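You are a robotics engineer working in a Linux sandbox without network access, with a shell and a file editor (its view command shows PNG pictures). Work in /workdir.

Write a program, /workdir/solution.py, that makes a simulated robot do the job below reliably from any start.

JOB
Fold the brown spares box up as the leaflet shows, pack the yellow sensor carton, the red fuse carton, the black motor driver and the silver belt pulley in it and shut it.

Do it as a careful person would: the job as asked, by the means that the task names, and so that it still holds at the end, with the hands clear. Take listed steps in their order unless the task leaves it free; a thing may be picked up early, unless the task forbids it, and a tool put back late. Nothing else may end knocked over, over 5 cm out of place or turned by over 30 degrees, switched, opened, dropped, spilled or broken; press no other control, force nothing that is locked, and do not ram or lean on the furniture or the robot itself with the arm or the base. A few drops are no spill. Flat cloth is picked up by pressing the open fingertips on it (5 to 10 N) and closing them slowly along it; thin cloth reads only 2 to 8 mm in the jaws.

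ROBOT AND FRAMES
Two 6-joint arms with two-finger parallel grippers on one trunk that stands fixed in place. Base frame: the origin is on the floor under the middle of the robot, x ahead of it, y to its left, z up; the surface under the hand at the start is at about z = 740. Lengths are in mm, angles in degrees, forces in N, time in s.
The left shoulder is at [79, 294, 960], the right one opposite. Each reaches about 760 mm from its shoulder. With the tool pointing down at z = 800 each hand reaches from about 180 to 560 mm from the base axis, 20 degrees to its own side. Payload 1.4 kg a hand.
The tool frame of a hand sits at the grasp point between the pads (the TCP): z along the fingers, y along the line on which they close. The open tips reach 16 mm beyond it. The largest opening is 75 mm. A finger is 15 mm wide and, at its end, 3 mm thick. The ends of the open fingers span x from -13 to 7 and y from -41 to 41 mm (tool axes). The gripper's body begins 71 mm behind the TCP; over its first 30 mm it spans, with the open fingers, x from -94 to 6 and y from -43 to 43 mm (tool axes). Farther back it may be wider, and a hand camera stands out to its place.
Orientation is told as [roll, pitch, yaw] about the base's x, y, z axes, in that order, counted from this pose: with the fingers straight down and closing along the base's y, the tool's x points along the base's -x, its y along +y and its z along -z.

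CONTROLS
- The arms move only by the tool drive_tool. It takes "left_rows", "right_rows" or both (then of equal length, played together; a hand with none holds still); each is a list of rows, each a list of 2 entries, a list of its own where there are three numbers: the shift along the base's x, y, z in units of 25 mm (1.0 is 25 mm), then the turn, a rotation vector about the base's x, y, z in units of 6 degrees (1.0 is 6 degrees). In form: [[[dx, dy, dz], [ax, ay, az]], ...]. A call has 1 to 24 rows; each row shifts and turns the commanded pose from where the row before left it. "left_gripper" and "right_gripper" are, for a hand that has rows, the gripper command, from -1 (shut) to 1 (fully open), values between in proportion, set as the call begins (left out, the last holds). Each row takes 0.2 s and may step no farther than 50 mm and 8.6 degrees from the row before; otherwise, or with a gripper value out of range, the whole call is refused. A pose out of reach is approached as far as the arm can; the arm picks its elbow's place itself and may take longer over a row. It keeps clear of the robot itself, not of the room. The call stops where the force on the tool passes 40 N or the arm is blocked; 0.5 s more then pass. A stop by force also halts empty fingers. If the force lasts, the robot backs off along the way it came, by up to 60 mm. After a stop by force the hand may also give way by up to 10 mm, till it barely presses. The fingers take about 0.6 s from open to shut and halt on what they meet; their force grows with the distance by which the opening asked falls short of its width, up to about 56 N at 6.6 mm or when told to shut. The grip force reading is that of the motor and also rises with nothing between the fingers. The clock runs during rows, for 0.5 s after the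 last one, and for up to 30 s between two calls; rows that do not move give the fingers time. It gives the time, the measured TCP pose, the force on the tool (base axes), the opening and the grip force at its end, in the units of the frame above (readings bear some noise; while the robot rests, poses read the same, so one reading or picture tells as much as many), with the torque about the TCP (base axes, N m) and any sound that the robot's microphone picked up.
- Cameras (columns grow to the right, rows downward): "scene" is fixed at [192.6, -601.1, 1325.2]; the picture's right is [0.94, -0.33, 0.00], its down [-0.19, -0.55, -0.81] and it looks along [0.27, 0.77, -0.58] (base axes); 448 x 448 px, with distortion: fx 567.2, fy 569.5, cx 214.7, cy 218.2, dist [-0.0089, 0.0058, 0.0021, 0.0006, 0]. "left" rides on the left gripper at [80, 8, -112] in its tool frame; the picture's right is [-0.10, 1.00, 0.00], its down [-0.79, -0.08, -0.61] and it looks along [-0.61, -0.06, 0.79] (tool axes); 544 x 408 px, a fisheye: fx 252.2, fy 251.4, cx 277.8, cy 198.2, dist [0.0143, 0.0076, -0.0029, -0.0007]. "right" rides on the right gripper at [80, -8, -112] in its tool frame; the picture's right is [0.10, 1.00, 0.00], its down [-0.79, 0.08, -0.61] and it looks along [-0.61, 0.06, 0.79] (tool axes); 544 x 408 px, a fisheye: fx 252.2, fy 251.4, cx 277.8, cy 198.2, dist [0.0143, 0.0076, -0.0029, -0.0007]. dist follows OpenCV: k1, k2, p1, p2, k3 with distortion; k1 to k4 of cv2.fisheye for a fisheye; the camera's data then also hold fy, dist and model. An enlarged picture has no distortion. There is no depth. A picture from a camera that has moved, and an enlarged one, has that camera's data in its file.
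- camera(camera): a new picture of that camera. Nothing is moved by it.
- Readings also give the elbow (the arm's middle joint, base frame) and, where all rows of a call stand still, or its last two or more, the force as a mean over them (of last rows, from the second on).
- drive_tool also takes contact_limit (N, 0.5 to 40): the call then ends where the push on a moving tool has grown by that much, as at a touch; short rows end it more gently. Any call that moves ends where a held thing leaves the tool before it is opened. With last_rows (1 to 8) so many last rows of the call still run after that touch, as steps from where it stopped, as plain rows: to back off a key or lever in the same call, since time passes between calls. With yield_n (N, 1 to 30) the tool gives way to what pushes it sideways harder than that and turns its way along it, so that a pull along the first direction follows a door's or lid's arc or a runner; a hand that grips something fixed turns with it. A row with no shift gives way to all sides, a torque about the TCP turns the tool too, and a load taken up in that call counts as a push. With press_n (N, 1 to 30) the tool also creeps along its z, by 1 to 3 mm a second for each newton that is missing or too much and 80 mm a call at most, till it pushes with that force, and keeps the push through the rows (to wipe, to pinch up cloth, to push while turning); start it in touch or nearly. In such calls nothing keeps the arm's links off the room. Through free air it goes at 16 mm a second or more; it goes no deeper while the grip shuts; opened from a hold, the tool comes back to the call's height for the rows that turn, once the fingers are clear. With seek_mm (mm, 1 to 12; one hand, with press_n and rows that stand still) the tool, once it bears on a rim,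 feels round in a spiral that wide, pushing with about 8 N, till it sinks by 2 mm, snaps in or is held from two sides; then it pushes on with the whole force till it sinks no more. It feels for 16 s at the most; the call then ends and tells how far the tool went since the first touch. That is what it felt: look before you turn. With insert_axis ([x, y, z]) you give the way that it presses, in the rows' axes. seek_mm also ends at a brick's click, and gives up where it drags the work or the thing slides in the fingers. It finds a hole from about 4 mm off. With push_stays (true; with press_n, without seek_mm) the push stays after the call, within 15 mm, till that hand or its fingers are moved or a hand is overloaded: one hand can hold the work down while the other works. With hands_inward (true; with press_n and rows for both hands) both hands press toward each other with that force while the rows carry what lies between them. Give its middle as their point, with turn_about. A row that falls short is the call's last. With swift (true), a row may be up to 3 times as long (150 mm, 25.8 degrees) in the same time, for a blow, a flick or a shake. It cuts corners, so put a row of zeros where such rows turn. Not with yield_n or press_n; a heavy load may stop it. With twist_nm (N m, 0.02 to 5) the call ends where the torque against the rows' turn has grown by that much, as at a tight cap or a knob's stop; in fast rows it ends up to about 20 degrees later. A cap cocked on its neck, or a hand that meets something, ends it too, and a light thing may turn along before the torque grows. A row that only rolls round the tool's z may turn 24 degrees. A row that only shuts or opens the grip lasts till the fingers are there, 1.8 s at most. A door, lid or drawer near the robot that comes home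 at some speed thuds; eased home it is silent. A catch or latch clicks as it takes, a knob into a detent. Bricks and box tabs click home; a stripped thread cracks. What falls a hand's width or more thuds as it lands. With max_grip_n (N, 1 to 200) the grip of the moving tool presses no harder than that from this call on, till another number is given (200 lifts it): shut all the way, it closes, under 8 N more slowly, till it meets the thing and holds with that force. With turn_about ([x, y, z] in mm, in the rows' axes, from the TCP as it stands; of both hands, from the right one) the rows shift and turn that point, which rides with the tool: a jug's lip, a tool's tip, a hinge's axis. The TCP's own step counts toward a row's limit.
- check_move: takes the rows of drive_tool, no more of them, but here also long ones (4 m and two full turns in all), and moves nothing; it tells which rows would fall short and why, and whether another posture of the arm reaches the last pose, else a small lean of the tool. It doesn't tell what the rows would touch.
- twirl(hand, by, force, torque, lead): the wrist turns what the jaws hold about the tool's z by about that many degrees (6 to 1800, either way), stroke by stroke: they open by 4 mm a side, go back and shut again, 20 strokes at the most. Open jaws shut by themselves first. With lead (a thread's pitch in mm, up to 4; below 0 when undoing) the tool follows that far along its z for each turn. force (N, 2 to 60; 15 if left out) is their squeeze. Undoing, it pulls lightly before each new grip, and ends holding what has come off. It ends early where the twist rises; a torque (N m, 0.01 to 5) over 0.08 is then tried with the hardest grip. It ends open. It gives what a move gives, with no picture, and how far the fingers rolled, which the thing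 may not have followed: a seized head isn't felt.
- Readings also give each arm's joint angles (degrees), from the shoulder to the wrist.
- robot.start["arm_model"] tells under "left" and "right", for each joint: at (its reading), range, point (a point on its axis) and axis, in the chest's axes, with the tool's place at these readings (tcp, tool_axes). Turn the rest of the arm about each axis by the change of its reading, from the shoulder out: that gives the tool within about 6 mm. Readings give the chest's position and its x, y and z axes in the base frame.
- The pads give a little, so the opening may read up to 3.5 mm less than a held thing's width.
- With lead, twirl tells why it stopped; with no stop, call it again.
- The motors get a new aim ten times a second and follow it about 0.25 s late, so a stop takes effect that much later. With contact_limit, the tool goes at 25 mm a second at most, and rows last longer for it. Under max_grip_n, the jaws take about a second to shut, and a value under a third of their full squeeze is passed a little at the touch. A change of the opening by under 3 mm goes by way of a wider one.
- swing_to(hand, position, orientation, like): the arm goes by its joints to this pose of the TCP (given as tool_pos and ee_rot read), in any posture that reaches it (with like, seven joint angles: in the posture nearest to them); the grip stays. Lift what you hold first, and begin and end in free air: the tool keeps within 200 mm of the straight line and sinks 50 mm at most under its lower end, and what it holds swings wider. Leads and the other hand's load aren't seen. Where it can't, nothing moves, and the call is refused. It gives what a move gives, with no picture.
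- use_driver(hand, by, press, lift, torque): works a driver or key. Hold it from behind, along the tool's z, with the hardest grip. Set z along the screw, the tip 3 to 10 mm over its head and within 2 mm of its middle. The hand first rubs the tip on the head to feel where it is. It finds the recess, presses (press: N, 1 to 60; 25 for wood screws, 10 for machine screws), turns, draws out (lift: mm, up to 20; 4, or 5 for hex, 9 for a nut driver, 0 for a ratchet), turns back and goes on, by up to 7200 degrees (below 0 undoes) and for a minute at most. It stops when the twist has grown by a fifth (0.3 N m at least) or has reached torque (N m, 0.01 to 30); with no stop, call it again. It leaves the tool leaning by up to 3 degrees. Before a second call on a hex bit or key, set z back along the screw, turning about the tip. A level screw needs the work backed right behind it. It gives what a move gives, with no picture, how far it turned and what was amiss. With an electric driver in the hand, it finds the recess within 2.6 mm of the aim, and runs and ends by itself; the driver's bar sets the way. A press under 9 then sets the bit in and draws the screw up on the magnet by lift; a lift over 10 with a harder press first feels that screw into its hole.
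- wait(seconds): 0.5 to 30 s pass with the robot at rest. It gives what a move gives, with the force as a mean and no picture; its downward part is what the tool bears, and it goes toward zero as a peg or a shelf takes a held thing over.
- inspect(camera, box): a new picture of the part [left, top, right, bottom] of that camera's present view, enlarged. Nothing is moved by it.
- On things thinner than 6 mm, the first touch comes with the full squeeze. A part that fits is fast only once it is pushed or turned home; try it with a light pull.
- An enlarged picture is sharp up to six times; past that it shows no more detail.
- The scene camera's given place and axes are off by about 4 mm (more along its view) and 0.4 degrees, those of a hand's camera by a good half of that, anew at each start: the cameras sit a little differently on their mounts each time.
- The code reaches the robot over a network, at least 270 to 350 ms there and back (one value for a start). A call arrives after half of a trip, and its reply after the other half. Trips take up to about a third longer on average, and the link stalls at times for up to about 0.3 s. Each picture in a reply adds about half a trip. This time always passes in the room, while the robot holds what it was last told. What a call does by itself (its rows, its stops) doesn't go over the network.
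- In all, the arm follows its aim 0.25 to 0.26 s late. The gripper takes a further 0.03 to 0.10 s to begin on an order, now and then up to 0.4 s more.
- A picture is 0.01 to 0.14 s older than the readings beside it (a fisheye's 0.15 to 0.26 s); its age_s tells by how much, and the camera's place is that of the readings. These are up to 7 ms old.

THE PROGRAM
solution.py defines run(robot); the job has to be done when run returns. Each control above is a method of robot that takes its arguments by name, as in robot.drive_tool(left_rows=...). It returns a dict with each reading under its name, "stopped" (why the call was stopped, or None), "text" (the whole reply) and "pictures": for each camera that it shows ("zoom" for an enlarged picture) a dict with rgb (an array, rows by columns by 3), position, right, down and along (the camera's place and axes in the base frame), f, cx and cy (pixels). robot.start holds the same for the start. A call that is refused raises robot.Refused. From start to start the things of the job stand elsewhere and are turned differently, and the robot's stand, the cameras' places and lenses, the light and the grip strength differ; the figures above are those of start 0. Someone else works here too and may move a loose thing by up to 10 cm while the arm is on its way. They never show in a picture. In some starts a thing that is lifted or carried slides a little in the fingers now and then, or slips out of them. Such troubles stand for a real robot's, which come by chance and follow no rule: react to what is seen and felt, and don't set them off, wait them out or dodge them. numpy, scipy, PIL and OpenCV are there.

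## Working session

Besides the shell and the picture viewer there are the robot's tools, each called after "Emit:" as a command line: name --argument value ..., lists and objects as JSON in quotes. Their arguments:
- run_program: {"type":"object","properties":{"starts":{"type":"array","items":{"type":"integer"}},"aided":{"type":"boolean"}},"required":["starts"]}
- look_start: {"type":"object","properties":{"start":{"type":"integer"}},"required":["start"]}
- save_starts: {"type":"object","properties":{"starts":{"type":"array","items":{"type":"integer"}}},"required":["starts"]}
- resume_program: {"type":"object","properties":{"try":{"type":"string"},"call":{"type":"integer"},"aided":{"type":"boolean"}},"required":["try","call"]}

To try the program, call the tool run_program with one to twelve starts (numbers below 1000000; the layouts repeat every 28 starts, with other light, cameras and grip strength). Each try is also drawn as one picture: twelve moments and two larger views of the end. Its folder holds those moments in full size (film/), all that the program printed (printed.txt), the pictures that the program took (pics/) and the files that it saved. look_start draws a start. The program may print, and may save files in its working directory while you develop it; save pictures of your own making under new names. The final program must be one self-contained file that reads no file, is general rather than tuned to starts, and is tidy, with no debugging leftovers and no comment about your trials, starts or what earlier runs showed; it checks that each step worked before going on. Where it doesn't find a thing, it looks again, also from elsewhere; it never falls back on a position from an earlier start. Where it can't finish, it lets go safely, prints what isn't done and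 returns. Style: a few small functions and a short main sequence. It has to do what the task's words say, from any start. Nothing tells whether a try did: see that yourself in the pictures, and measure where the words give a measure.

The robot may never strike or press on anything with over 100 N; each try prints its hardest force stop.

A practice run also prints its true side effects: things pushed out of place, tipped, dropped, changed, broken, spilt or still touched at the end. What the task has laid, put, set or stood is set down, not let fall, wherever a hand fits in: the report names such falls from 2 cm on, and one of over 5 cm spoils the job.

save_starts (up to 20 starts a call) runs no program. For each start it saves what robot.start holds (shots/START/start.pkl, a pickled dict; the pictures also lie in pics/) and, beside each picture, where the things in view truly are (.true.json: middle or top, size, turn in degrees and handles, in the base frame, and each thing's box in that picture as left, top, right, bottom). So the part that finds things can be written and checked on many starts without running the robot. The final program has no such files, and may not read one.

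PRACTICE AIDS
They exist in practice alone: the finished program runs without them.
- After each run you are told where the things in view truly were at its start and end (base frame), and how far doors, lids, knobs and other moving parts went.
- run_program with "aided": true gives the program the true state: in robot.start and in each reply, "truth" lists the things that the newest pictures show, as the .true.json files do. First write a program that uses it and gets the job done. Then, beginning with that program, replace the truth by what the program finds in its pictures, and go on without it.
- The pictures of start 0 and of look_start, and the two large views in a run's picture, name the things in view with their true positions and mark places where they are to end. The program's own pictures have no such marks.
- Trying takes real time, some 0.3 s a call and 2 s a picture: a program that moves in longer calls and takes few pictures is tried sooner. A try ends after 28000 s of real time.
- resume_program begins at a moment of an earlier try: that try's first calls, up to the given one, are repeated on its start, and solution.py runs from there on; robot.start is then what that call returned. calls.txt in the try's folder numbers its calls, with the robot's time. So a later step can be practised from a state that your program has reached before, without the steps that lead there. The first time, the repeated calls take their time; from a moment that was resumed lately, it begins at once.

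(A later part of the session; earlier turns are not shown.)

```bash
cd /workdir; ls; ls dev tmp runs; wc -l dev/*.py solution.py; cat dev/base.py dev/kin.py
```

```text
dev
lg
mont.py
pics
runs
shots
solution.py
start0
tmp
dev:
__pycache__
base.py
kin.py
rig.py
vis.py

runs:
002_start1
003_start9
004_start9
005_start0
006_start9
007_start9
008_start8
009_start8
010_start8
011_start8
012_start8
013_start8
014_start8
015_start8
016_start8
017_start8
018_start8
019_start8
020_start8
021_start8
022_start8
023_start8
024_start8
025_start9

tmp:
a.png
c.py
err.pkl
err.py
err2.py
err3.py
f04.png
f06.png
f08.png
f09.png
f10.png
f11.png
f12.png
f13.png
f14.png
f15.png
f16.png
f17.png
f18.png
f19.png
f20.png
f21.png
f22.png
f23.png
f24.png
f25.png
f26.png
f27.png
f28.png
f29.png
f30.png
f31.png
f32.png
f33.png
f34.png
f35.png
f36.png
f37.png
f38.png
f39.png
f40.png
f41.png
f42.png
f43.png
f44.png
f45.png
f46.png
f47.png
f48.png
f49.png
f50.png
f51.png
fing.py
fing2.py
fitcoll.py
fr.py
fr2.py
lag.py
m_left.png
m_right.png
m_scene.png
ortho.npy
ortho.py
piv.py
top.py
   50 dev/base.py
   26 dev/kin.py
  126 dev/rig.py
   90 dev/vis.py
   28 solution.py
  320 total
import numpy as np, pickle, time, cv2
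from scipy.spatial.transform import Rotation as Rot
R0=np.diag([-1.,1,-1])
HANDS=('left','right')
def rot(axis,deg):
    a=np.asarray(axis,float); return Rot.from_rotvec(a/np.linalg.norm(a)*np.radians(deg)).as_matrix()
def rotvec(R): return np.degrees(Rot.from_matrix(R).as_rotvec())
def ori(r,p,y): return Rot.from_euler('xyz',[r,p,y],degrees=True).as_matrix()@R0
def rpy(R): return Rot.from_matrix(R@R0).as_euler('xyz',degrees=True)
def log(*a):
    with open('log.txt','a') as f: print(*a,file=f)
np.set_printoptions(precision=1,suppress=True,linewidth=200)
class Rig:
    def __init__(s,robot):
        s.robot=robot; s.last=robot.start; s.cmd={h:s.read(h) for h in HANDS}; s.shots=[]; s.rec=[]
    def read(s,h): return np.array(s.last[h+'_tool_pos']),ori(*s.last[h+'_ee_rot'])
    def rows(s,h,path,mm,deg):
        p,R=s.cmd[h]; out=[]
        for q,Q in path:
            q=np.array(q,float); Q=R if Q is None else Q
            w=rotvec(Q@R.T); n=max(1,int(np.ceil(max(np.linalg.norm(q-p)/mm,np.linalg.norm(w)/deg))))
            out+=[[((q-p)/n/25).tolist(),(w/n/6).tolist()]]*n; p,R=q,Q
        s.cmd[h]=(p,R); return out
    def go(s,left=None,right=None,mm=35,deg=8,grip={},hold=0,**kw):
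        rows={h:s.rows(h,pa,mm,deg) for h,pa in (('left',left),('right',right)) if pa is not None}
        for h in grip: rows.setdefault(h,[])
        n=max(1,max(map(len,rows.values()))+hold); Z=[[0,0,0],[0,0,0]]
        for i in range(0,n,24):
            a={h+'_rows':(r+[Z]*(n-len(r)))[i:i+24] for h,r in rows.items()}
            a.update({h+'_gripper':g for h,g in grip.items()})
            s.last=s.robot.drive_tool(**a,**kw)
            if s.last['stopped']:
                log('STOP',s.last['stopped'])
                for h in rows: s.cmd[h]=s.read(h)
                break
            short=[k+': '+str(v) for k,v in s.last.items() if 'short' in k or 'fell' in k]
            if short or 'short' in s.last['text']: log([l for l in s.last['text'].split('\n') if 'short' in l],list(k for k in s.last if '_' not in k)); s.save(); raise RuntimeError('short')
        for h in rows: s.rec.append((h,s.cmd[h],s.read(h),s.last[h+'_joint angles'],s.last.get(h+'_mean force',s.last[h+'_force']),s.last[h+'_wrist_torque']))
        return s.last
    def shot(s,cam,box=None):
        r=s.robot.camera(camera=cam) if box is None else s.robot.inspect(camera=cam,box=box)
        pic=r['pictures'][cam if box is None else 'zoom']
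        s.shots.append(dict(cam=cam,pic=pic,read={k:v for k,v in s.last.items() if k not in('pictures','text','truth')},truth=r.get('truth'),cmd=dict(s.cmd)))
        return pic
    def save(s): pickle.dump(dict(rec=s.rec,shots=s.shots,start=s.robot.start),open('shots.pkl','wb'))
def zoom_on(pic,P,half):
    d=np.array(P)-pic['position']; z=d@pic['along']
    x=d@pic['right']/z*pic['f']+pic['cx']; y=d@pic['down']/z*pic['f']+pic['cy']; k=half/z*pic['f']
    h,w=pic['rgb'].shape[:2]
    return [int(max(0,x-k)),int(max(0,y-k)),int(min(w,x+k)),int(min(h,y+k))]
from base import *
J=[0,1,3,4,5,6]
class Kin:
    def __init__(s,m):
        s.at=np.array(m['at'])[J]; s.rng=np.array(m['range'])[J]; s.pt=np.array(m['point'])[J]+[0,0,960]
        s.ax=np.array(m['axis'])[J]; s.ax/=np.linalg.norm(s.ax,axis=1)[:,None]
        s.tcp=np.array(m['tcp'])+[0,0,960]; U,_,V=np.linalg.svd(np.array(m['tool_axes']).T); s.R=U@V
    def fk(s,q,full=False):
        R=np.eye(3); t=np.zeros(3); ax=[];pt=[]
        for i in range(6):
            ax.append(R@s.ax[i]); pt.append(R@s.pt[i]+t)
            Q=rot(s.ax[i],q[i]-s.at[i]); t=t+R@(s.pt[i]-Q@s.pt[i]); R=R@Q
        p=R@s.tcp+t; R=R@s.R
        if full:
            ax=np.array(ax);pt=np.array(pt)
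            return p,R,np.r_[np.cross(ax,p-pt).T*np.pi/180,ax.T],pt
        return p,R
    def ik(s,p,R,q=None):
        if q is None:
            az=np.degrees(np.arctan2(*(p-s.pt[0])[1::-1]))*s.ax[0][2]
            q=np.array([az,40,90,50,90,0.])
        for _ in range(30):
            a,A,Jm,_=s.fk(q,True); e=np.r_[p-a,rotvec(R@A.T)]
            if np.abs(e).max()<0.05: break
            d=np.linalg.solve(Jm.T@Jm+0.01*np.eye(6),Jm.T@e); q=q+d*min(1,25/np.abs(d).max())
        return q,np.abs(e).max(),np.minimum(q-s.rng[:,0],s.rng[:,1]-q).min()
```

```bash
cd /workdir; cat dev/vis.py dev/rig.py
```

```text
from base import *
from scipy import ndimage
from scipy.optimize import least_squares
TABLE=740.
HALF=[(0,182),(28,182),(30.5,185),(61.5,185),(64,182),(77.2,182),(80.8,134.5),(81,127.5),(85,127.5),(85,76),(87,76),(87,132),(121.7,132),(132.3,112),(132.3,73),(134.5,73),(134.5,-73),(132.3,-73),(132.3,-111),(122,-130.7),(87.3,-130.7),(87.3,-76),(83.4,-76),(83.4,-127.3),(79.5,-127.3),(79.8,-133),(87.9,-134.6),(95.6,-139.8),(104.6,-149.6),(113,-162.3),(121.7,-179.5),(121.9,-245),(80,-262.8),(79.5,-269),(74,-270.7),(62.2,-311.2),(0,-311.2)]
OUT=np.array(HALF+[(-u,v) for u,v in HALF[-2:0:-1]])
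def cam_R(pic): return np.stack([pic['right'],pic['down'],pic['along']],1)
def project(pic,Pc):
    z=np.maximum(Pc[...,2],1e-6) if pic.get('model')!='fisheye' else Pc[...,2]
    if pic.get('model')=='fisheye':
        r=np.hypot(Pc[...,0],Pc[...,1])+1e-9; t=np.arctan2(r,z); k=pic['dist']
        s=t*(1+k[0]*t**2+k[1]*t**4+k[2]*t**6+k[3]*t**8)/r; x,y=Pc[...,0]*s,Pc[...,1]*s
    else:
        x,y=Pc[...,0]/z,Pc[...,1]/z
        if 'dist' in pic:
            k1,k2,p1,p2,k3=pic['dist']; r2=np.minimum(x*x+y*y,2); s=1+k1*r2+k2*r2**2+k3*r2**3
            x,y=x*s+2*p1*x*y+p2*(r2+2*x*x),y*s+p1*(r2+2*y*y)+2*p2*x*y
    return np.stack([x*pic['f']+pic['cx'],y*pic.get('fy',pic['f'])+pic['cy']],-1)
def samples(poly,step=4):
    P,N=[],[]
    for a,b in zip(poly,np.roll(poly,-1,0)):
        L=np.linalg.norm(b-a)
        if L<8: continue
        t=(b-a)/L
        for s in np.linspace(2.5,L-2.5,max(2,int(L/step))): P.append(a+t*s); N.append([-t[1],t[0]])
    return np.array(P),np.array(N)
def gn(res,x,scale,nprior=0,it=6):
    for _ in range(it):
        r=res(x); Jm=np.stack([(res(x+1e-2*e)-r)/1e-2 for e in np.eye(len(x))],1)
        w=1/(1+(r/scale)**2)/max(scale,0.5)**2
        if nprior: w[-nprior:]=1
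        Hs=Jm.T@(Jm*w[:,None])+1e-9*np.eye(len(x)); x=x-np.linalg.solve(Hs,Jm.T@(w*r))
    return x,Hs
def brown(pic):
    a=cv2.GaussianBlur(pic['rgb'].astype('f4'),(0,0),0.7)
    return (a[...,0]-a[...,1])/(a[...,0]+a[...,1]+10),a
def fit_cam(pic,B,p,R,ranges=(30,30,20,12,8,5,3,3),draw=None):
    """B=(origin,rot) of the box; returns the refined camera pose"""
    P2,N2=samples(OUT)
    keep=~((np.abs(np.abs(P2[:,0])-86)<3.5)&(np.abs(P2[:,1])>76)&(np.abs(P2[:,1])<132)); P2,N2=P2[keep],N2[keep]
    P=B[0]+np.c_[P2,0*P2[:,0]]@B[1].T; N=np.c_[N2,0*P2[:,0]]@B[1].T
    P[:,2]=np.where(((p-P)*N).sum(1)>0,740.5,743)
    s,a=brown(pic); H,W=s.shape; p0,R0_=p.copy(),R.copy()
    for rg in ranges:
        x=project(pic,(P-p)@R); T=np.cross([0,0,1],N)
        t=project(pic,(P+T-p)@R)-x; n=np.c_[t[:,1],-t[:,0]]; n/=np.linalg.norm(n,axis=1)[:,None]
        n*=np.sign(((project(pic,(P+N-p)@R)-x)*n).sum(1))[:,None]
        d=np.arange(-rg-3,rg+3.01,0.5); X=x[:,None]+n[:,None]*d[None,:,None]
        v=cv2.remap(s,X[...,0].astype('f4'),X[...,1].astype('f4'),cv2.INTER_LINEAR,borderValue=0)
        ok=(v[:,:-12]>0.0)&(v[:,12:]<-0.05)
        gr=(v[:,5:-7]-v[:,7:-5])*ok
        k=gr.argmax(1); i=np.arange(len(k)); good=gr[i,k]>0.02
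        kk=np.clip(k[:,None]+np.arange(-2,3),0,gr.shape[1]-1); w=np.maximum(gr[i[:,None],kk],0)**2+1e-12
        off=(d[6:-6][kk]*w).sum(1)/w.sum(1)
        tgt=(x+n*off[:,None])[good]; ng=n[good]; Pg=P[good]
        if good.sum()<20: return None
        def res(q):
            Rq=Rot.from_rotvec(q[3:]/200).as_matrix()@R0_
            return np.r_[((project(pic,(Pg-p0-q[:3])@Rq)-tgt)*ng).sum(1),q/12]
        qx,Hs=gn(res,np.r_[p-p0,np.radians(rotvec(R@R0_.T))*200],max(.5,rg/5),6)
        p,R=p0+qx[:3],Rot.from_rotvec(qx[3:]/200).as_matrix()@R0_
    r=res(qx)[:-6]
    if draw:
        im=cv2.resize(pic['rgb'][...,::-1],None,fx=2,fy=2)
        for y in project(pic,(P-p)@R): cv2.circle(im,tuple(int(c) for c in y*2+.5),1,(255,0,0),-1)
        cv2.imwrite(draw,im)
    return p,R,int((np.abs(r)<1).sum()),float(np.median(np.abs(r))),np.linalg.inv(Hs)
MOUNT={'left':(np.array([79.51,7.66,-111.65]),Rot.from_rotvec([-28.43,-31.36,91.76],degrees=True).as_matrix()),
       'right':(np.array([79.13,-7.76,-111.92]),Rot.from_rotvec([-30.57,-27.71,81.09],degrees=True).as_matrix())}
F_OUT=np.c_[np.full(10,6.6),[40.27,41.38,42.43,43.48,44.58,46.69,49.17,51.72,54.18,56.7],13.5-6*np.arange(10)]
F_IN=np.r_[[[4.1,37.7,15.5],[0.1,37.67,15.5],[-3.9,37.7,15.5]],np.c_[-7.4-4.5*np.arange(7),[37.83,37.65,37.48,37.61,37.75,37.96,38.1],13.5-6*np.arange(7)]]
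def fit_mount(h,pic,gap):
    c,C=MOUNT[h]; half=np.r_[F_OUT,F_IN,[[6.0,38.8,15.5]]]+[0,(gap-75.05)/2,0]
    T=np.r_[np.gradient(F_OUT,axis=0),np.gradient(F_IN,axis=0),[[0,1,0]]]; O=np.array([[0,1,0]]*10+[[0,-1,0]]*10+[[1,0,0]])
    P,T,O=(np.r_[a,a*[1,-1,1]] for a in (half,T,O))
    a=cv2.GaussianBlur(pic['rgb'].astype('f4'),(0,0),.7)
    cam=lambda x:(c+x[:3],Rot.from_rotvec(x[3:]/8,degrees=True).as_matrix()@C)
    pr=lambda x,P:project(pic,(P-cam(x)[0])@cam(x)[1])
    x=np.zeros(6)
    for rg in (12,8,5,3,2):
        y=pr(x,P); t=pr(x,P+T*.1)-y; n=np.c_[t[:,1],-t[:,0]]; n/=np.linalg.norm(n,axis=1)[:,None]; n*=np.sign(((pr(x,P+O)-y)*n).sum(1))[:,None]
        d=np.arange(-rg-1,rg+1.01,.25); X=(y[:,None]+n[:,None]*d[None,:,None]).astype('f4')
        v=cv2.remap(a,X[...,0],X[...,1],cv2.INTER_CUBIC)
        ins=v[:,:-8]; grey=(ins.max(-1)-ins.min(-1)<25)&(ins.max(-1)<110)
        gr=np.linalg.norm(v[:,6:-2]-v[:,2:-6],axis=-1)*(v[:,6:-2].max(-1)>v[:,2:-6].max(-1))*(grey+.2)
        k=gr.argmax(1); i=np.arange(len(k)); kk=np.clip(k[:,None]+np.arange(-4,5),0,gr.shape[1]-1); w=gr[i[:,None],kk]**2+1e-9
        tg=y+n*((d[4:-4][kk]*w).sum(1)/w.sum(1))[:,None]
        res=lambda x:np.r_[((pr(x,P)-tg)*n).sum(1),x/2]
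        x,Hs=gn(res,x,max(.4,rg/6),6)
    return x,int((np.abs(res(x)[:-6])<.6).sum())
from base import *
from kin import *
from vis import *
def sk(v): return np.array([[0,-v[2],v[1]],[v[2],0,-v[0]],[-v[1],v[0],0]])
def rv(w): return Rot.from_rotvec(np.radians(w)).as_matrix()
RAD=np.pi/180
PRI=np.array([1,1.5,1.5,3,2,3]+[6,6,6,1.2,1.2,.3]+[.1,.1,.2,.2]+[2,2,2]+[.3,.3,.3,.2,.2,.2])
MEAN=np.zeros(25); MEAN[14:16]=.7,1.05
def feat(K,q):
    p,R,Jm,pt=K.fk(q,True); ax=Jm[3:].T
    mass=[pt[2],pt[3],p-R@[44,0,100]]
    tau=[sum(np.cross(m-pt[i],[0,0,-11.8])@ax[i]/1000 for m in mass[min(i-1,2):]) for i in range(1,5)]
    O,I=np.zeros((3,3)),np.eye(3)
    link=np.array([np.r_[d,0,0,0] for d in ((pt[2]-pt[1])/260,(pt[3]-pt[2])/260,ax[1])]).T
    return np.hstack([Jm,np.block([[I,sk(pt[0]-p)*RAD],[O,I]]),Jm[:,1:5]*tau,link,np.block([[R,sk(R@[80,0,-112])@R*RAD],[O,R]])])
def tool(point,toward):
    """orientation with z along point and the camera side toward"""
    z=np.array(point,float); z/=np.linalg.norm(z); x=np.array(toward,float); x-=z*(x@z); x/=np.linalg.norm(x)
    return np.stack([x,np.cross(z,x),z],1)
class Cell(Rig):
    def __init__(s,robot,state=None):
        Rig.__init__(s,robot)
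        if state:
            s.__dict__.update(pickle.load(open(state,'rb'))); return
        s.K={h:Kin(robot.start['arm_model'][h]) for h in HANDS}
        b=[t for t in robot.start['truth'] if t['name']=='brown spares box'][0]
        s.x=np.r_[MEAN,MEAN,b['centre'][:2],b['yaw']-180.]; s.P=np.diag(np.r_[PRI,PRI,1,1,.3]**2)
        s.loc={h:np.zeros(6) for h in HANDS}; s.calls=0
    def keep(s,name):
        pickle.dump({k:getattr(s,k) for k in ('K','x','P','cmd','loc')},open(name,'wb'))
    def sl(s,h): return slice(0,25) if h=='left' else slice(25,50)
    @property
    def B(s): return np.array([s.x[50],s.x[51],TABLE]),rot([0,0,1],s.x[52])
    def q(s,h): return np.array(s.last[h+'_joint angles'])[J]
    def corr(s,h,q): return feat(s.K[h],q)[:,:19]@s.x[s.sl(h)][:19]+s.loc[h]
    def true(s,h):
        p,R=s.read(h); e=s.corr(h,s.q(h))
        if hasattr(s,'st') and h in s.st:
            st=s.st[h]; Jm=s.K[h].fk(s.q(h),True)[2]; e=e-Jm@(FLEX*(Jm[:3].T@st['F']/RAD+Jm[3:].T@np.cross(R@st['tip'],st['F']))/1000)
        pass; return p+e[:3],rv(e[3:])@R
    def inbox(s,h,tip=(0,0,16)):
        p,R=s.true(h); o,Q=s.B; return Q.T@(p+R@tip-o)
    def aim(s,h,pt,R,tip=(0,0,16)):
        """reading-space pose that puts the tool point tip at pt (box frame) with orientation R (box frame)"""
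        o,Q=s.B; R=Q@R; p=o+Q@np.array(pt,float)-R@tip; a,A=p,R; q=None
        for _ in range(2):
            q,err,margin=s.K[h].ik(a,A,q); e=s.corr(h,q); a,A=p-e[:3],rv(-e[3:])@R
        if err>1 or margin<1: log('REACH',h,pt,q,err); s.save(); raise RuntimeError('reach')
        return a,A
    def to(s,h,pts,R,tip=(0,0,16),**kw):
        pts=np.atleast_2d(pts); Rs=R if isinstance(R,list) else [R]*len(pts)
        r=s.go(**{h:[s.aim(h,p,Q,tip) for p,Q in zip(pts,Rs)]},**kw); log(h[0],'want',pts[-1],'at',s.inbox(h,tip),'F',s.B[1].T@s.last[h+'_force']); return r
    def settle(s,h,pt,R,tip=(0,0,16),tol=1.0,n=3):
        a,A=s.aim(h,pt,R,tip)
        for _ in range(n):
            p,Q=s.read(h); d=a+A@tip-p-Q@tip
            if np.abs(d).max()<tol: break
            s.go(**{h:[(s.cmd[h][0]+d,None)]},hold=1)
        log('      settled',s.inbox(h,tip),'want',pt)
    def look(s,h,moved=0.,local=True):
        s.P[50:,50:]+=np.diag([moved,moved,moved/5])**2
        pic=s.shot(h); F=feat(s.K[h],s.q(h)); tp,tR=s.read(h); 
        if not hasattr(s,'mounts'): s.mounts={}
        if len(s.mounts.get(h,[]))<3 and s.last[h+'_finger_gap']>74:
            s.mounts.setdefault(h,[]).append(fit_mount(h,pic,s.last[h+'_finger_gap'])[0])
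        mo=np.median(s.mounts[h],axis=0); c=tp+tR@(MOUNT[h][0]+mo[:3]); C=tR@rv(mo[3:]/8)@MOUNT[h][1]
        e=F@s.x[s.sl(h)]; D=rv(e[3:])
        f=fit_cam(pic,s.B,tp+e[:3]+D@(c-tp),D@C,draw='pics/fit%03d.jpg'%len(s.shots))
        if f is None or f[2]<50: log('NOFIT',f); return
        D=f[1]@C.T; m=np.r_[f[0]+D@(tp-c)-tp,rotvec(D)]
        H=np.zeros((6,53)); H[:,s.sl(h)]=F; H[0,50]=H[1,51]=H[5,52]=-1; H[:3,52]=-np.cross([0,0,1],tp-s.B[0])*RAD
        N0=np.diag([1,1,.8,.2,.2,.2])**2; T=np.block([[np.eye(3),-sk(tp-c)/200],[np.zeros((3,3)),np.eye(3)/200/RAD]]); N=N0+T@f[4]@T.T*6; S=H@s.P@H.T+N; G=s.P@H.T@np.linalg.inv(S)
        if (m-e)@np.linalg.solve(S,m-e)>40: log('GATED',h,f[2],m-e); return
        dx=G@(m-e); s.x=s.x+dx; s.P=s.P-G@H@s.P
        s.loc[h]=N0@np.linalg.solve(S,m-e)*(0.7 if local else 0)
        log('look',h,'n',f[2],'sd',np.sqrt(np.diag(N-N0))[:3],'innov',m-e,'box',s.x[50:])
    def angles(s,r=None,only=None):
        t=(r or s.last).get('truth') or []
        log('   TRUTH',' '.join(sorted('%s=%.1f'%(''.join(w[0] for w in x['name'][17:].split()).upper(),x['now']) for x in t if 'now' in x and 'spares' in x['name'] and abs(x['now'])>.6)),[(*x['centre'],x['yaw'],x['tilt']) for x in t if x['name']=='brown spares box'])
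    def scene(s,pt=(0,0,0),half=170):
        o,Q=s.B; s.shot('scene',zoom_on(s.sc,o+Q@pt,half)); s.angles(s.shots[-1])
DOWN=[0,0,-1]
KP=np.array([80,80,80,10,10,10.])*RAD
FRIC=np.array([.3,1.1,.9,.7,.6,.6])
FLEX=np.array([.05,.05,.05,.7,1.05,0])
class W:
    """waypoint: tool point tip at p (box frame), orientation R, pushing with F"""
    def __init__(s,p,R,tip=(0,0,16),F=(0,0,0),mm=None,n=None):
        s.p=np.array(p,float); s.R=R; s.tip=np.array(tip,float); s.F=np.array(F,float); s.mm=mm; s.n=n
def plan(g,h,ways,mm,deg):
    o,Q=g.B; K=g.K[h]; st=g.st[h]
    p,R,F,tip0,q,fr=st['p'],st['R'],st['F'],st['tip'],st['q'],st['fr']; out=[]
    for w in ways:
        R1=Q@w.R; a0=p+R@w.tip; a1=o+Q@w.p; F1=Q@w.F; turn=rotvec(R1@R.T)
        n=w.n or max(1,int(np.ceil(max(np.linalg.norm(a1-a0)/(w.mm or mm),np.linalg.norm(turn)/deg,np.linalg.norm(F1-F)/5))))
        for k in np.arange(1,n+1)/n:
            Rk=rv(turn*k)@R; pk=a0+(a1-a0)*k-Rk@w.tip; Fk=F+(F1-F)*k
            e=g.corr(h,q); q1,err,margin=K.ik(pk-e[:3],rv(-e[3:])@Rk,q)
            e=g.corr(h,q1); q1,err,margin=K.ik(pk-e[:3],rv(-e[3:])@Rk,q1)
            Jm=K.fk(q1,True)[2]; tau=(Jm[:3].T@Fk/RAD+Jm[3:].T@np.cross(Rk@w.tip,Fk))/1000
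            fr=np.clip(fr+(q1-q)*FRIC/0.25,-FRIC,FRIC); q=q1
            qc=q+tau/KP+tau*FLEX+fr
            if err>1 or (np.minimum(qc-K.rng[:,0],K.rng[:,1]-qc)<0.3).any(): log('REACH',h,w.p,qc,err); g.save(); raise RuntimeError('reach')
            out.append(K.fk(qc))
        p,R,F=a1-R1@w.tip,R1,F1
    g.st[h]=dict(p=p,R=R,F=F,tip=ways[-1].tip,q=q,fr=fr)
    return out
def sync(g,h):
    p,R=g.true(h); g.st[h]=dict(p=p,R=R,F=np.zeros(3),tip=np.zeros(3),q=g.q(h),fr=np.zeros(6))
def move(g,left=None,right=None,mm=30,deg=7,hold=1,quiet=False,**kw):
    ways={h:(w if isinstance(w,list) else [w]) for h,w in (('left',left),('right',right)) if w is not None}
    g.go(**{h:plan(g,h,w,mm,deg) for h,w in ways.items()},mm=49,deg=8.5,hold=hold,**kw)
    if g.last['stopped']:
        for h in ways: sync(g,h)
    for h,w in ways.items():
        if not quiet: log(h[0],'want',w[-1].p,'err',g.inbox(h,w[-1].tip)-w[-1].p,rotvec(g.B[1].T@g.true(h)[1]@w[-1].R.T),'F',g.B[1].T@g.last.get(h+'_mean force',g.last[h+'_force']),'gap',g.last[h+'_finger_gap'],g.last[h+'_finger_force'])
Cell.move=move
_init=Cell.__init__
def init(s,robot,state=None):
    s.calls=0
    _init(s,robot,state)
    if not state:
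        s.st={}; s.sc=robot.start['pictures']['scene']
        for h in HANDS: sync(s,h)
Cell.__init__=init
Cell.keep=lambda s,name: pickle.dump({k:getattr(s,k) for k in ('K','x','P','cmd','loc','st','sc','mounts')},open(name,'wb'))
```

View /workdir/start0/pics/000_scene.png

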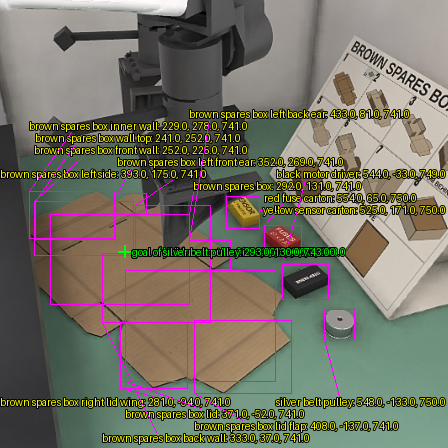

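```bash
cd /workdir; cat solution.py; cat lg mont.py; ls runs/003_start9 runs/003_start9/pics runs/002_start1/pics; cat shots/9/pics/*scene.true.json | head -c 5000
```

```text
import sys; sys.path.insert(0,'/workdir/dev')
from rig import *
def run(robot):
    g=Cell(robot); rng=np.random.default_rng(1); out=[]
    D=tool([0,0,-1],[-1,0,0])
    g.go(left=[([300,200,900],D)],right=[([300,-200,900],D)],grip={'left':-1,'right':-1},hold=2)
    def ok(h,p,R):
        q,e,m=g.K[h].ik(np.array(p),R); return e<.1 and m>4
    def ro():
        a=rng.uniform(0,360); return rot([np.cos(a*RAD),np.sin(a*RAD),0],rng.uniform(0,40))
    t0=time.time()
    while len(out)<700 and time.time()-t0<420:
        c=np.array([rng.uniform(260,500),rng.uniform(-180,180),770]); a=rng.uniform(-10,190)*RAD; d=np.array([np.cos(a),np.sin(a),0])
        P={}; rows={}
        for h,s in (('left',1),('right',-1)):
            for _ in range(10):
                sh=np.array([60,300*s]); az=np.degrees(np.arctan2(*(c[:2]-sh)[::-1])); yaw=az+rng.uniform(-110,110); T=ro()
                R=T@rot([0,0,1],yaw)@D; z=[0,0,rng.uniform(-15,40)]; p0=c+z+s*d*130+[0,s*50,0]; p1=c+z+s*d*5
                if p0[0]>220 and ok(h,p0,R) and ok(h,p1,R): break
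            else: break
            p,Q=g.cmd[h]; r=[]
            for q,S in ((p,rot([0,0,1],yaw/2)@D),(p0+[0,s*60,40],rot([0,0,1],yaw*.9)@D),(p0,R),(p1,R)):
                r.append([((q-p)/25).tolist(),(rotvec(S@Q.T)/6).tolist()]); p,Q=q,S
            P[h]=(p0,p1,R); rows[h+'_rows']=r
        if len(P)<2: continue
        try: r=robot.check_move(**rows); out.append((P,r['text']))
        except robot.Refused as e: log(e)
    pickle.dump((out,robot.start['arm_model']),open('coll.pkl','wb')); log(len(out),time.time()-t0)
#!/bin/bash
d=$(ls -d /workdir/runs/* | tail -1); echo $d; sed 's/  */ /g; s/\[ /[/g; s/ \]/]/g' $d/log.txt | tail -n ${1:-1000}; ls $d/pics 2>/dev/null | grep -v -e json -e fit | sed 's/.png//' | tr '\n' ' '
#!/usr/bin/env python3
"""mont.py cols scale files... -> tmp/a.png"""
import sys, os
from PIL import Image, ImageDraw
cols=int(sys.argv[1]); sc=float(sys.argv[2]); fs=sys.argv[3:]
ims=[Image.open(f).convert('RGB') for f in fs]
w=int(max(i.size[0] for i in ims)*sc); h=int(max(i.size[1] for i in ims)*sc)
rows=(len(ims)+cols-1)//cols
M=Image.new('RGB',(w*cols,h*rows))
for k,(f,im) in enumerate(zip(fs,ims)):
    im=im.resize((int(im.size[0]*sc),int(im.size[1]*sc)),Image.LANCZOS)
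    ImageDraw.Draw(im).text((3,2),os.path.basename(f)[:-4],fill=(255,255,0))
    M.paste(im,((k%cols)*w,(k//cols)*h))
M.save('/workdir/tmp/a.png')
runs/002_start1/pics:
000_left.json
000_left.png
000_right.json
000_right.png
000_scene.json
000_scene.png

runs/003_start9:
calls.txt
film
film.png
pics
printed.txt
solution.py

runs/003_start9/pics:
000_left.json
000_left.png
000_right.json
000_right.png
000_scene.json
000_scene.png
001_zoom.json
001_zoom.png
002_zoom.json
002_zoom.png
003_zoom.json
003_zoom.png
004_zoom.json
004_zoom.png
005_zoom.json
005_zoom.png
006_zoom.json
006_zoom.png
007_zoom.json
007_zoom.png
{"time_s": 0.0, "things": [{"name": "brown spares box", "centre": [354.0, 124.0, 741.0], "size": [168.0, 153.0, 3.0], "yaw": 170.0, "tilt": 0, "foot_top_z": [740.0, 743.0], "box": [88, 183, 159, 257]}, {"name": "yellow sensor carton", "centre": [570.0, 225.0, 750.0], "size": [75.0, 32.0, 20.0], "yaw": 67.0, "tilt": 0, "foot_top_z": [740.0, 760.0], "box": [75, 127, 107, 151]}, {"name": "brown spares box inside", "top": [354.0, 123.0, 743.0], "size": [141.0, 116.0], "yaw": 170.0}, {"name": "red fuse carton", "centre": [559.0, 81.0, 750.0], "size": [50.0, 36.0, 20.0], "yaw": -37.0, "tilt": 0, "foot_top_z": [740.0, 760.0], "box": [133, 132, 156, 156]}, {"name": "black motor driver", "centre": [539.0, -68.0, 749.0], "size": [62.0, 42.0, 19.0], "yaw": -92.0, "tilt": 0, "foot_top_z": [740.0, 759.0], "box": [188, 143, 211, 162]}, {"name": "silver belt pulley", "centre": [473.0, -204.0, 750.0], "size": [39.0, 39.0, 20.0], "yaw": 125.0, "tilt": 0, "foot_top_z": [740.0, 760.0], "box": [242, 169, 258, 186]}, {"name": "yellow lead", "centre": [410.0, -462.0, 743.0], "corners": [[274.0, -461.0, 746.0], [546.0, -461.0, 746.0], [546.0, -461.0, 746.0], [274.0, -461.0, 746.0]],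 "top_z": 746.0, "box": [345, 155, 352, 255]}, {"name": "yellow plug", "centre": [253.0, -461.0, 746.0], "size": [13.0, 13.0, 46.0], "yaw": -90.0, "tilt": 90, "foot_top_z": [739.0, 754.0], "box": [348, 255, 353, 274]}, {"name": "yellow lead", "centre": [410.0, -422.0, 743.0], "corners": [[274.0, -421.0, 746.0], [546.0, -421.0, 746.0], [546.0, -421.0, 746.0], [274.0, -421.0, 746.0]], "top_z": 746.0, "box": [331, 154, 336, 255]}, {"name": "yellow plug", "centre": [253.0, -421.0, 746.0], "size": [13.0, 13.0, 46.0], "yaw": -90.0, "tilt": 90, "foot_top_z": [739.0, 754.0], "box": [332, 255, 338, 273]}, {"name": "yellow lead", "centre": [410.0, -382.0, 743.0], "corners": [[274.0, -381.0, 746.0], [546.0, -381.0, 746.0], [546.0, -381.0, 746.0], [274.0, -381.0, 746.0]], "top_z": 746.0, "box": [316, 154, 321, 255]}, {"name": "brown spares box right side", "centre": [246.0, 143.0, 741.0], "moves": "turns", "axis": [0.17, 0.99, 0.0], "pivot": [272.0, 138.0, 741.0], "now": -0.0, "shut_open": [90.0, 0.0], "box": [83, 245, 144, 277]}, {"name": "yellow plug", "centre": [253.0, -381.0, 746.0], "size": [13.0, 13.0, 46.0], "yaw": -90.0, "tilt": 90, "foot_top_z": [739.0, 754.0], "box": [316, 255, 322, 272]}, {"name": "brown spares box right front ear", "centre": [263.0, 244.0, 741.0], "handles": [[271.0, 265.0, 741.0]], "moves": "turns", "axis": [0.99, -0.17, 0.0], "pivot": [258.0, 215.0, 741.0], "now": -0.0, "shut_open": [90.0, 0.0], "box": [63, 243, 88, 264]}, {"name": "brown spares box front wall", "centre": [371.0, 225.0, 741.0], "moves": "turns", "axis": [0.99, -0.17, 0.0], "pivot": [367.0, 200.0, 741.0], "now": -0.0, "shut_open": [90.0, 0.0], "box": [68, 182, 103, 245]}, {"name": "yellow lead", "centre": [410.0, -342.0, 743.0], "corners": [[274.0, -341.0, 746.0], [546.0, -341.0, 746.0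], [546.0, -341.0, 746.0], [274.0, -341.0, 746.0]], "top_z": 746.0, "box": [300, 154, 306, 255]}]}
```

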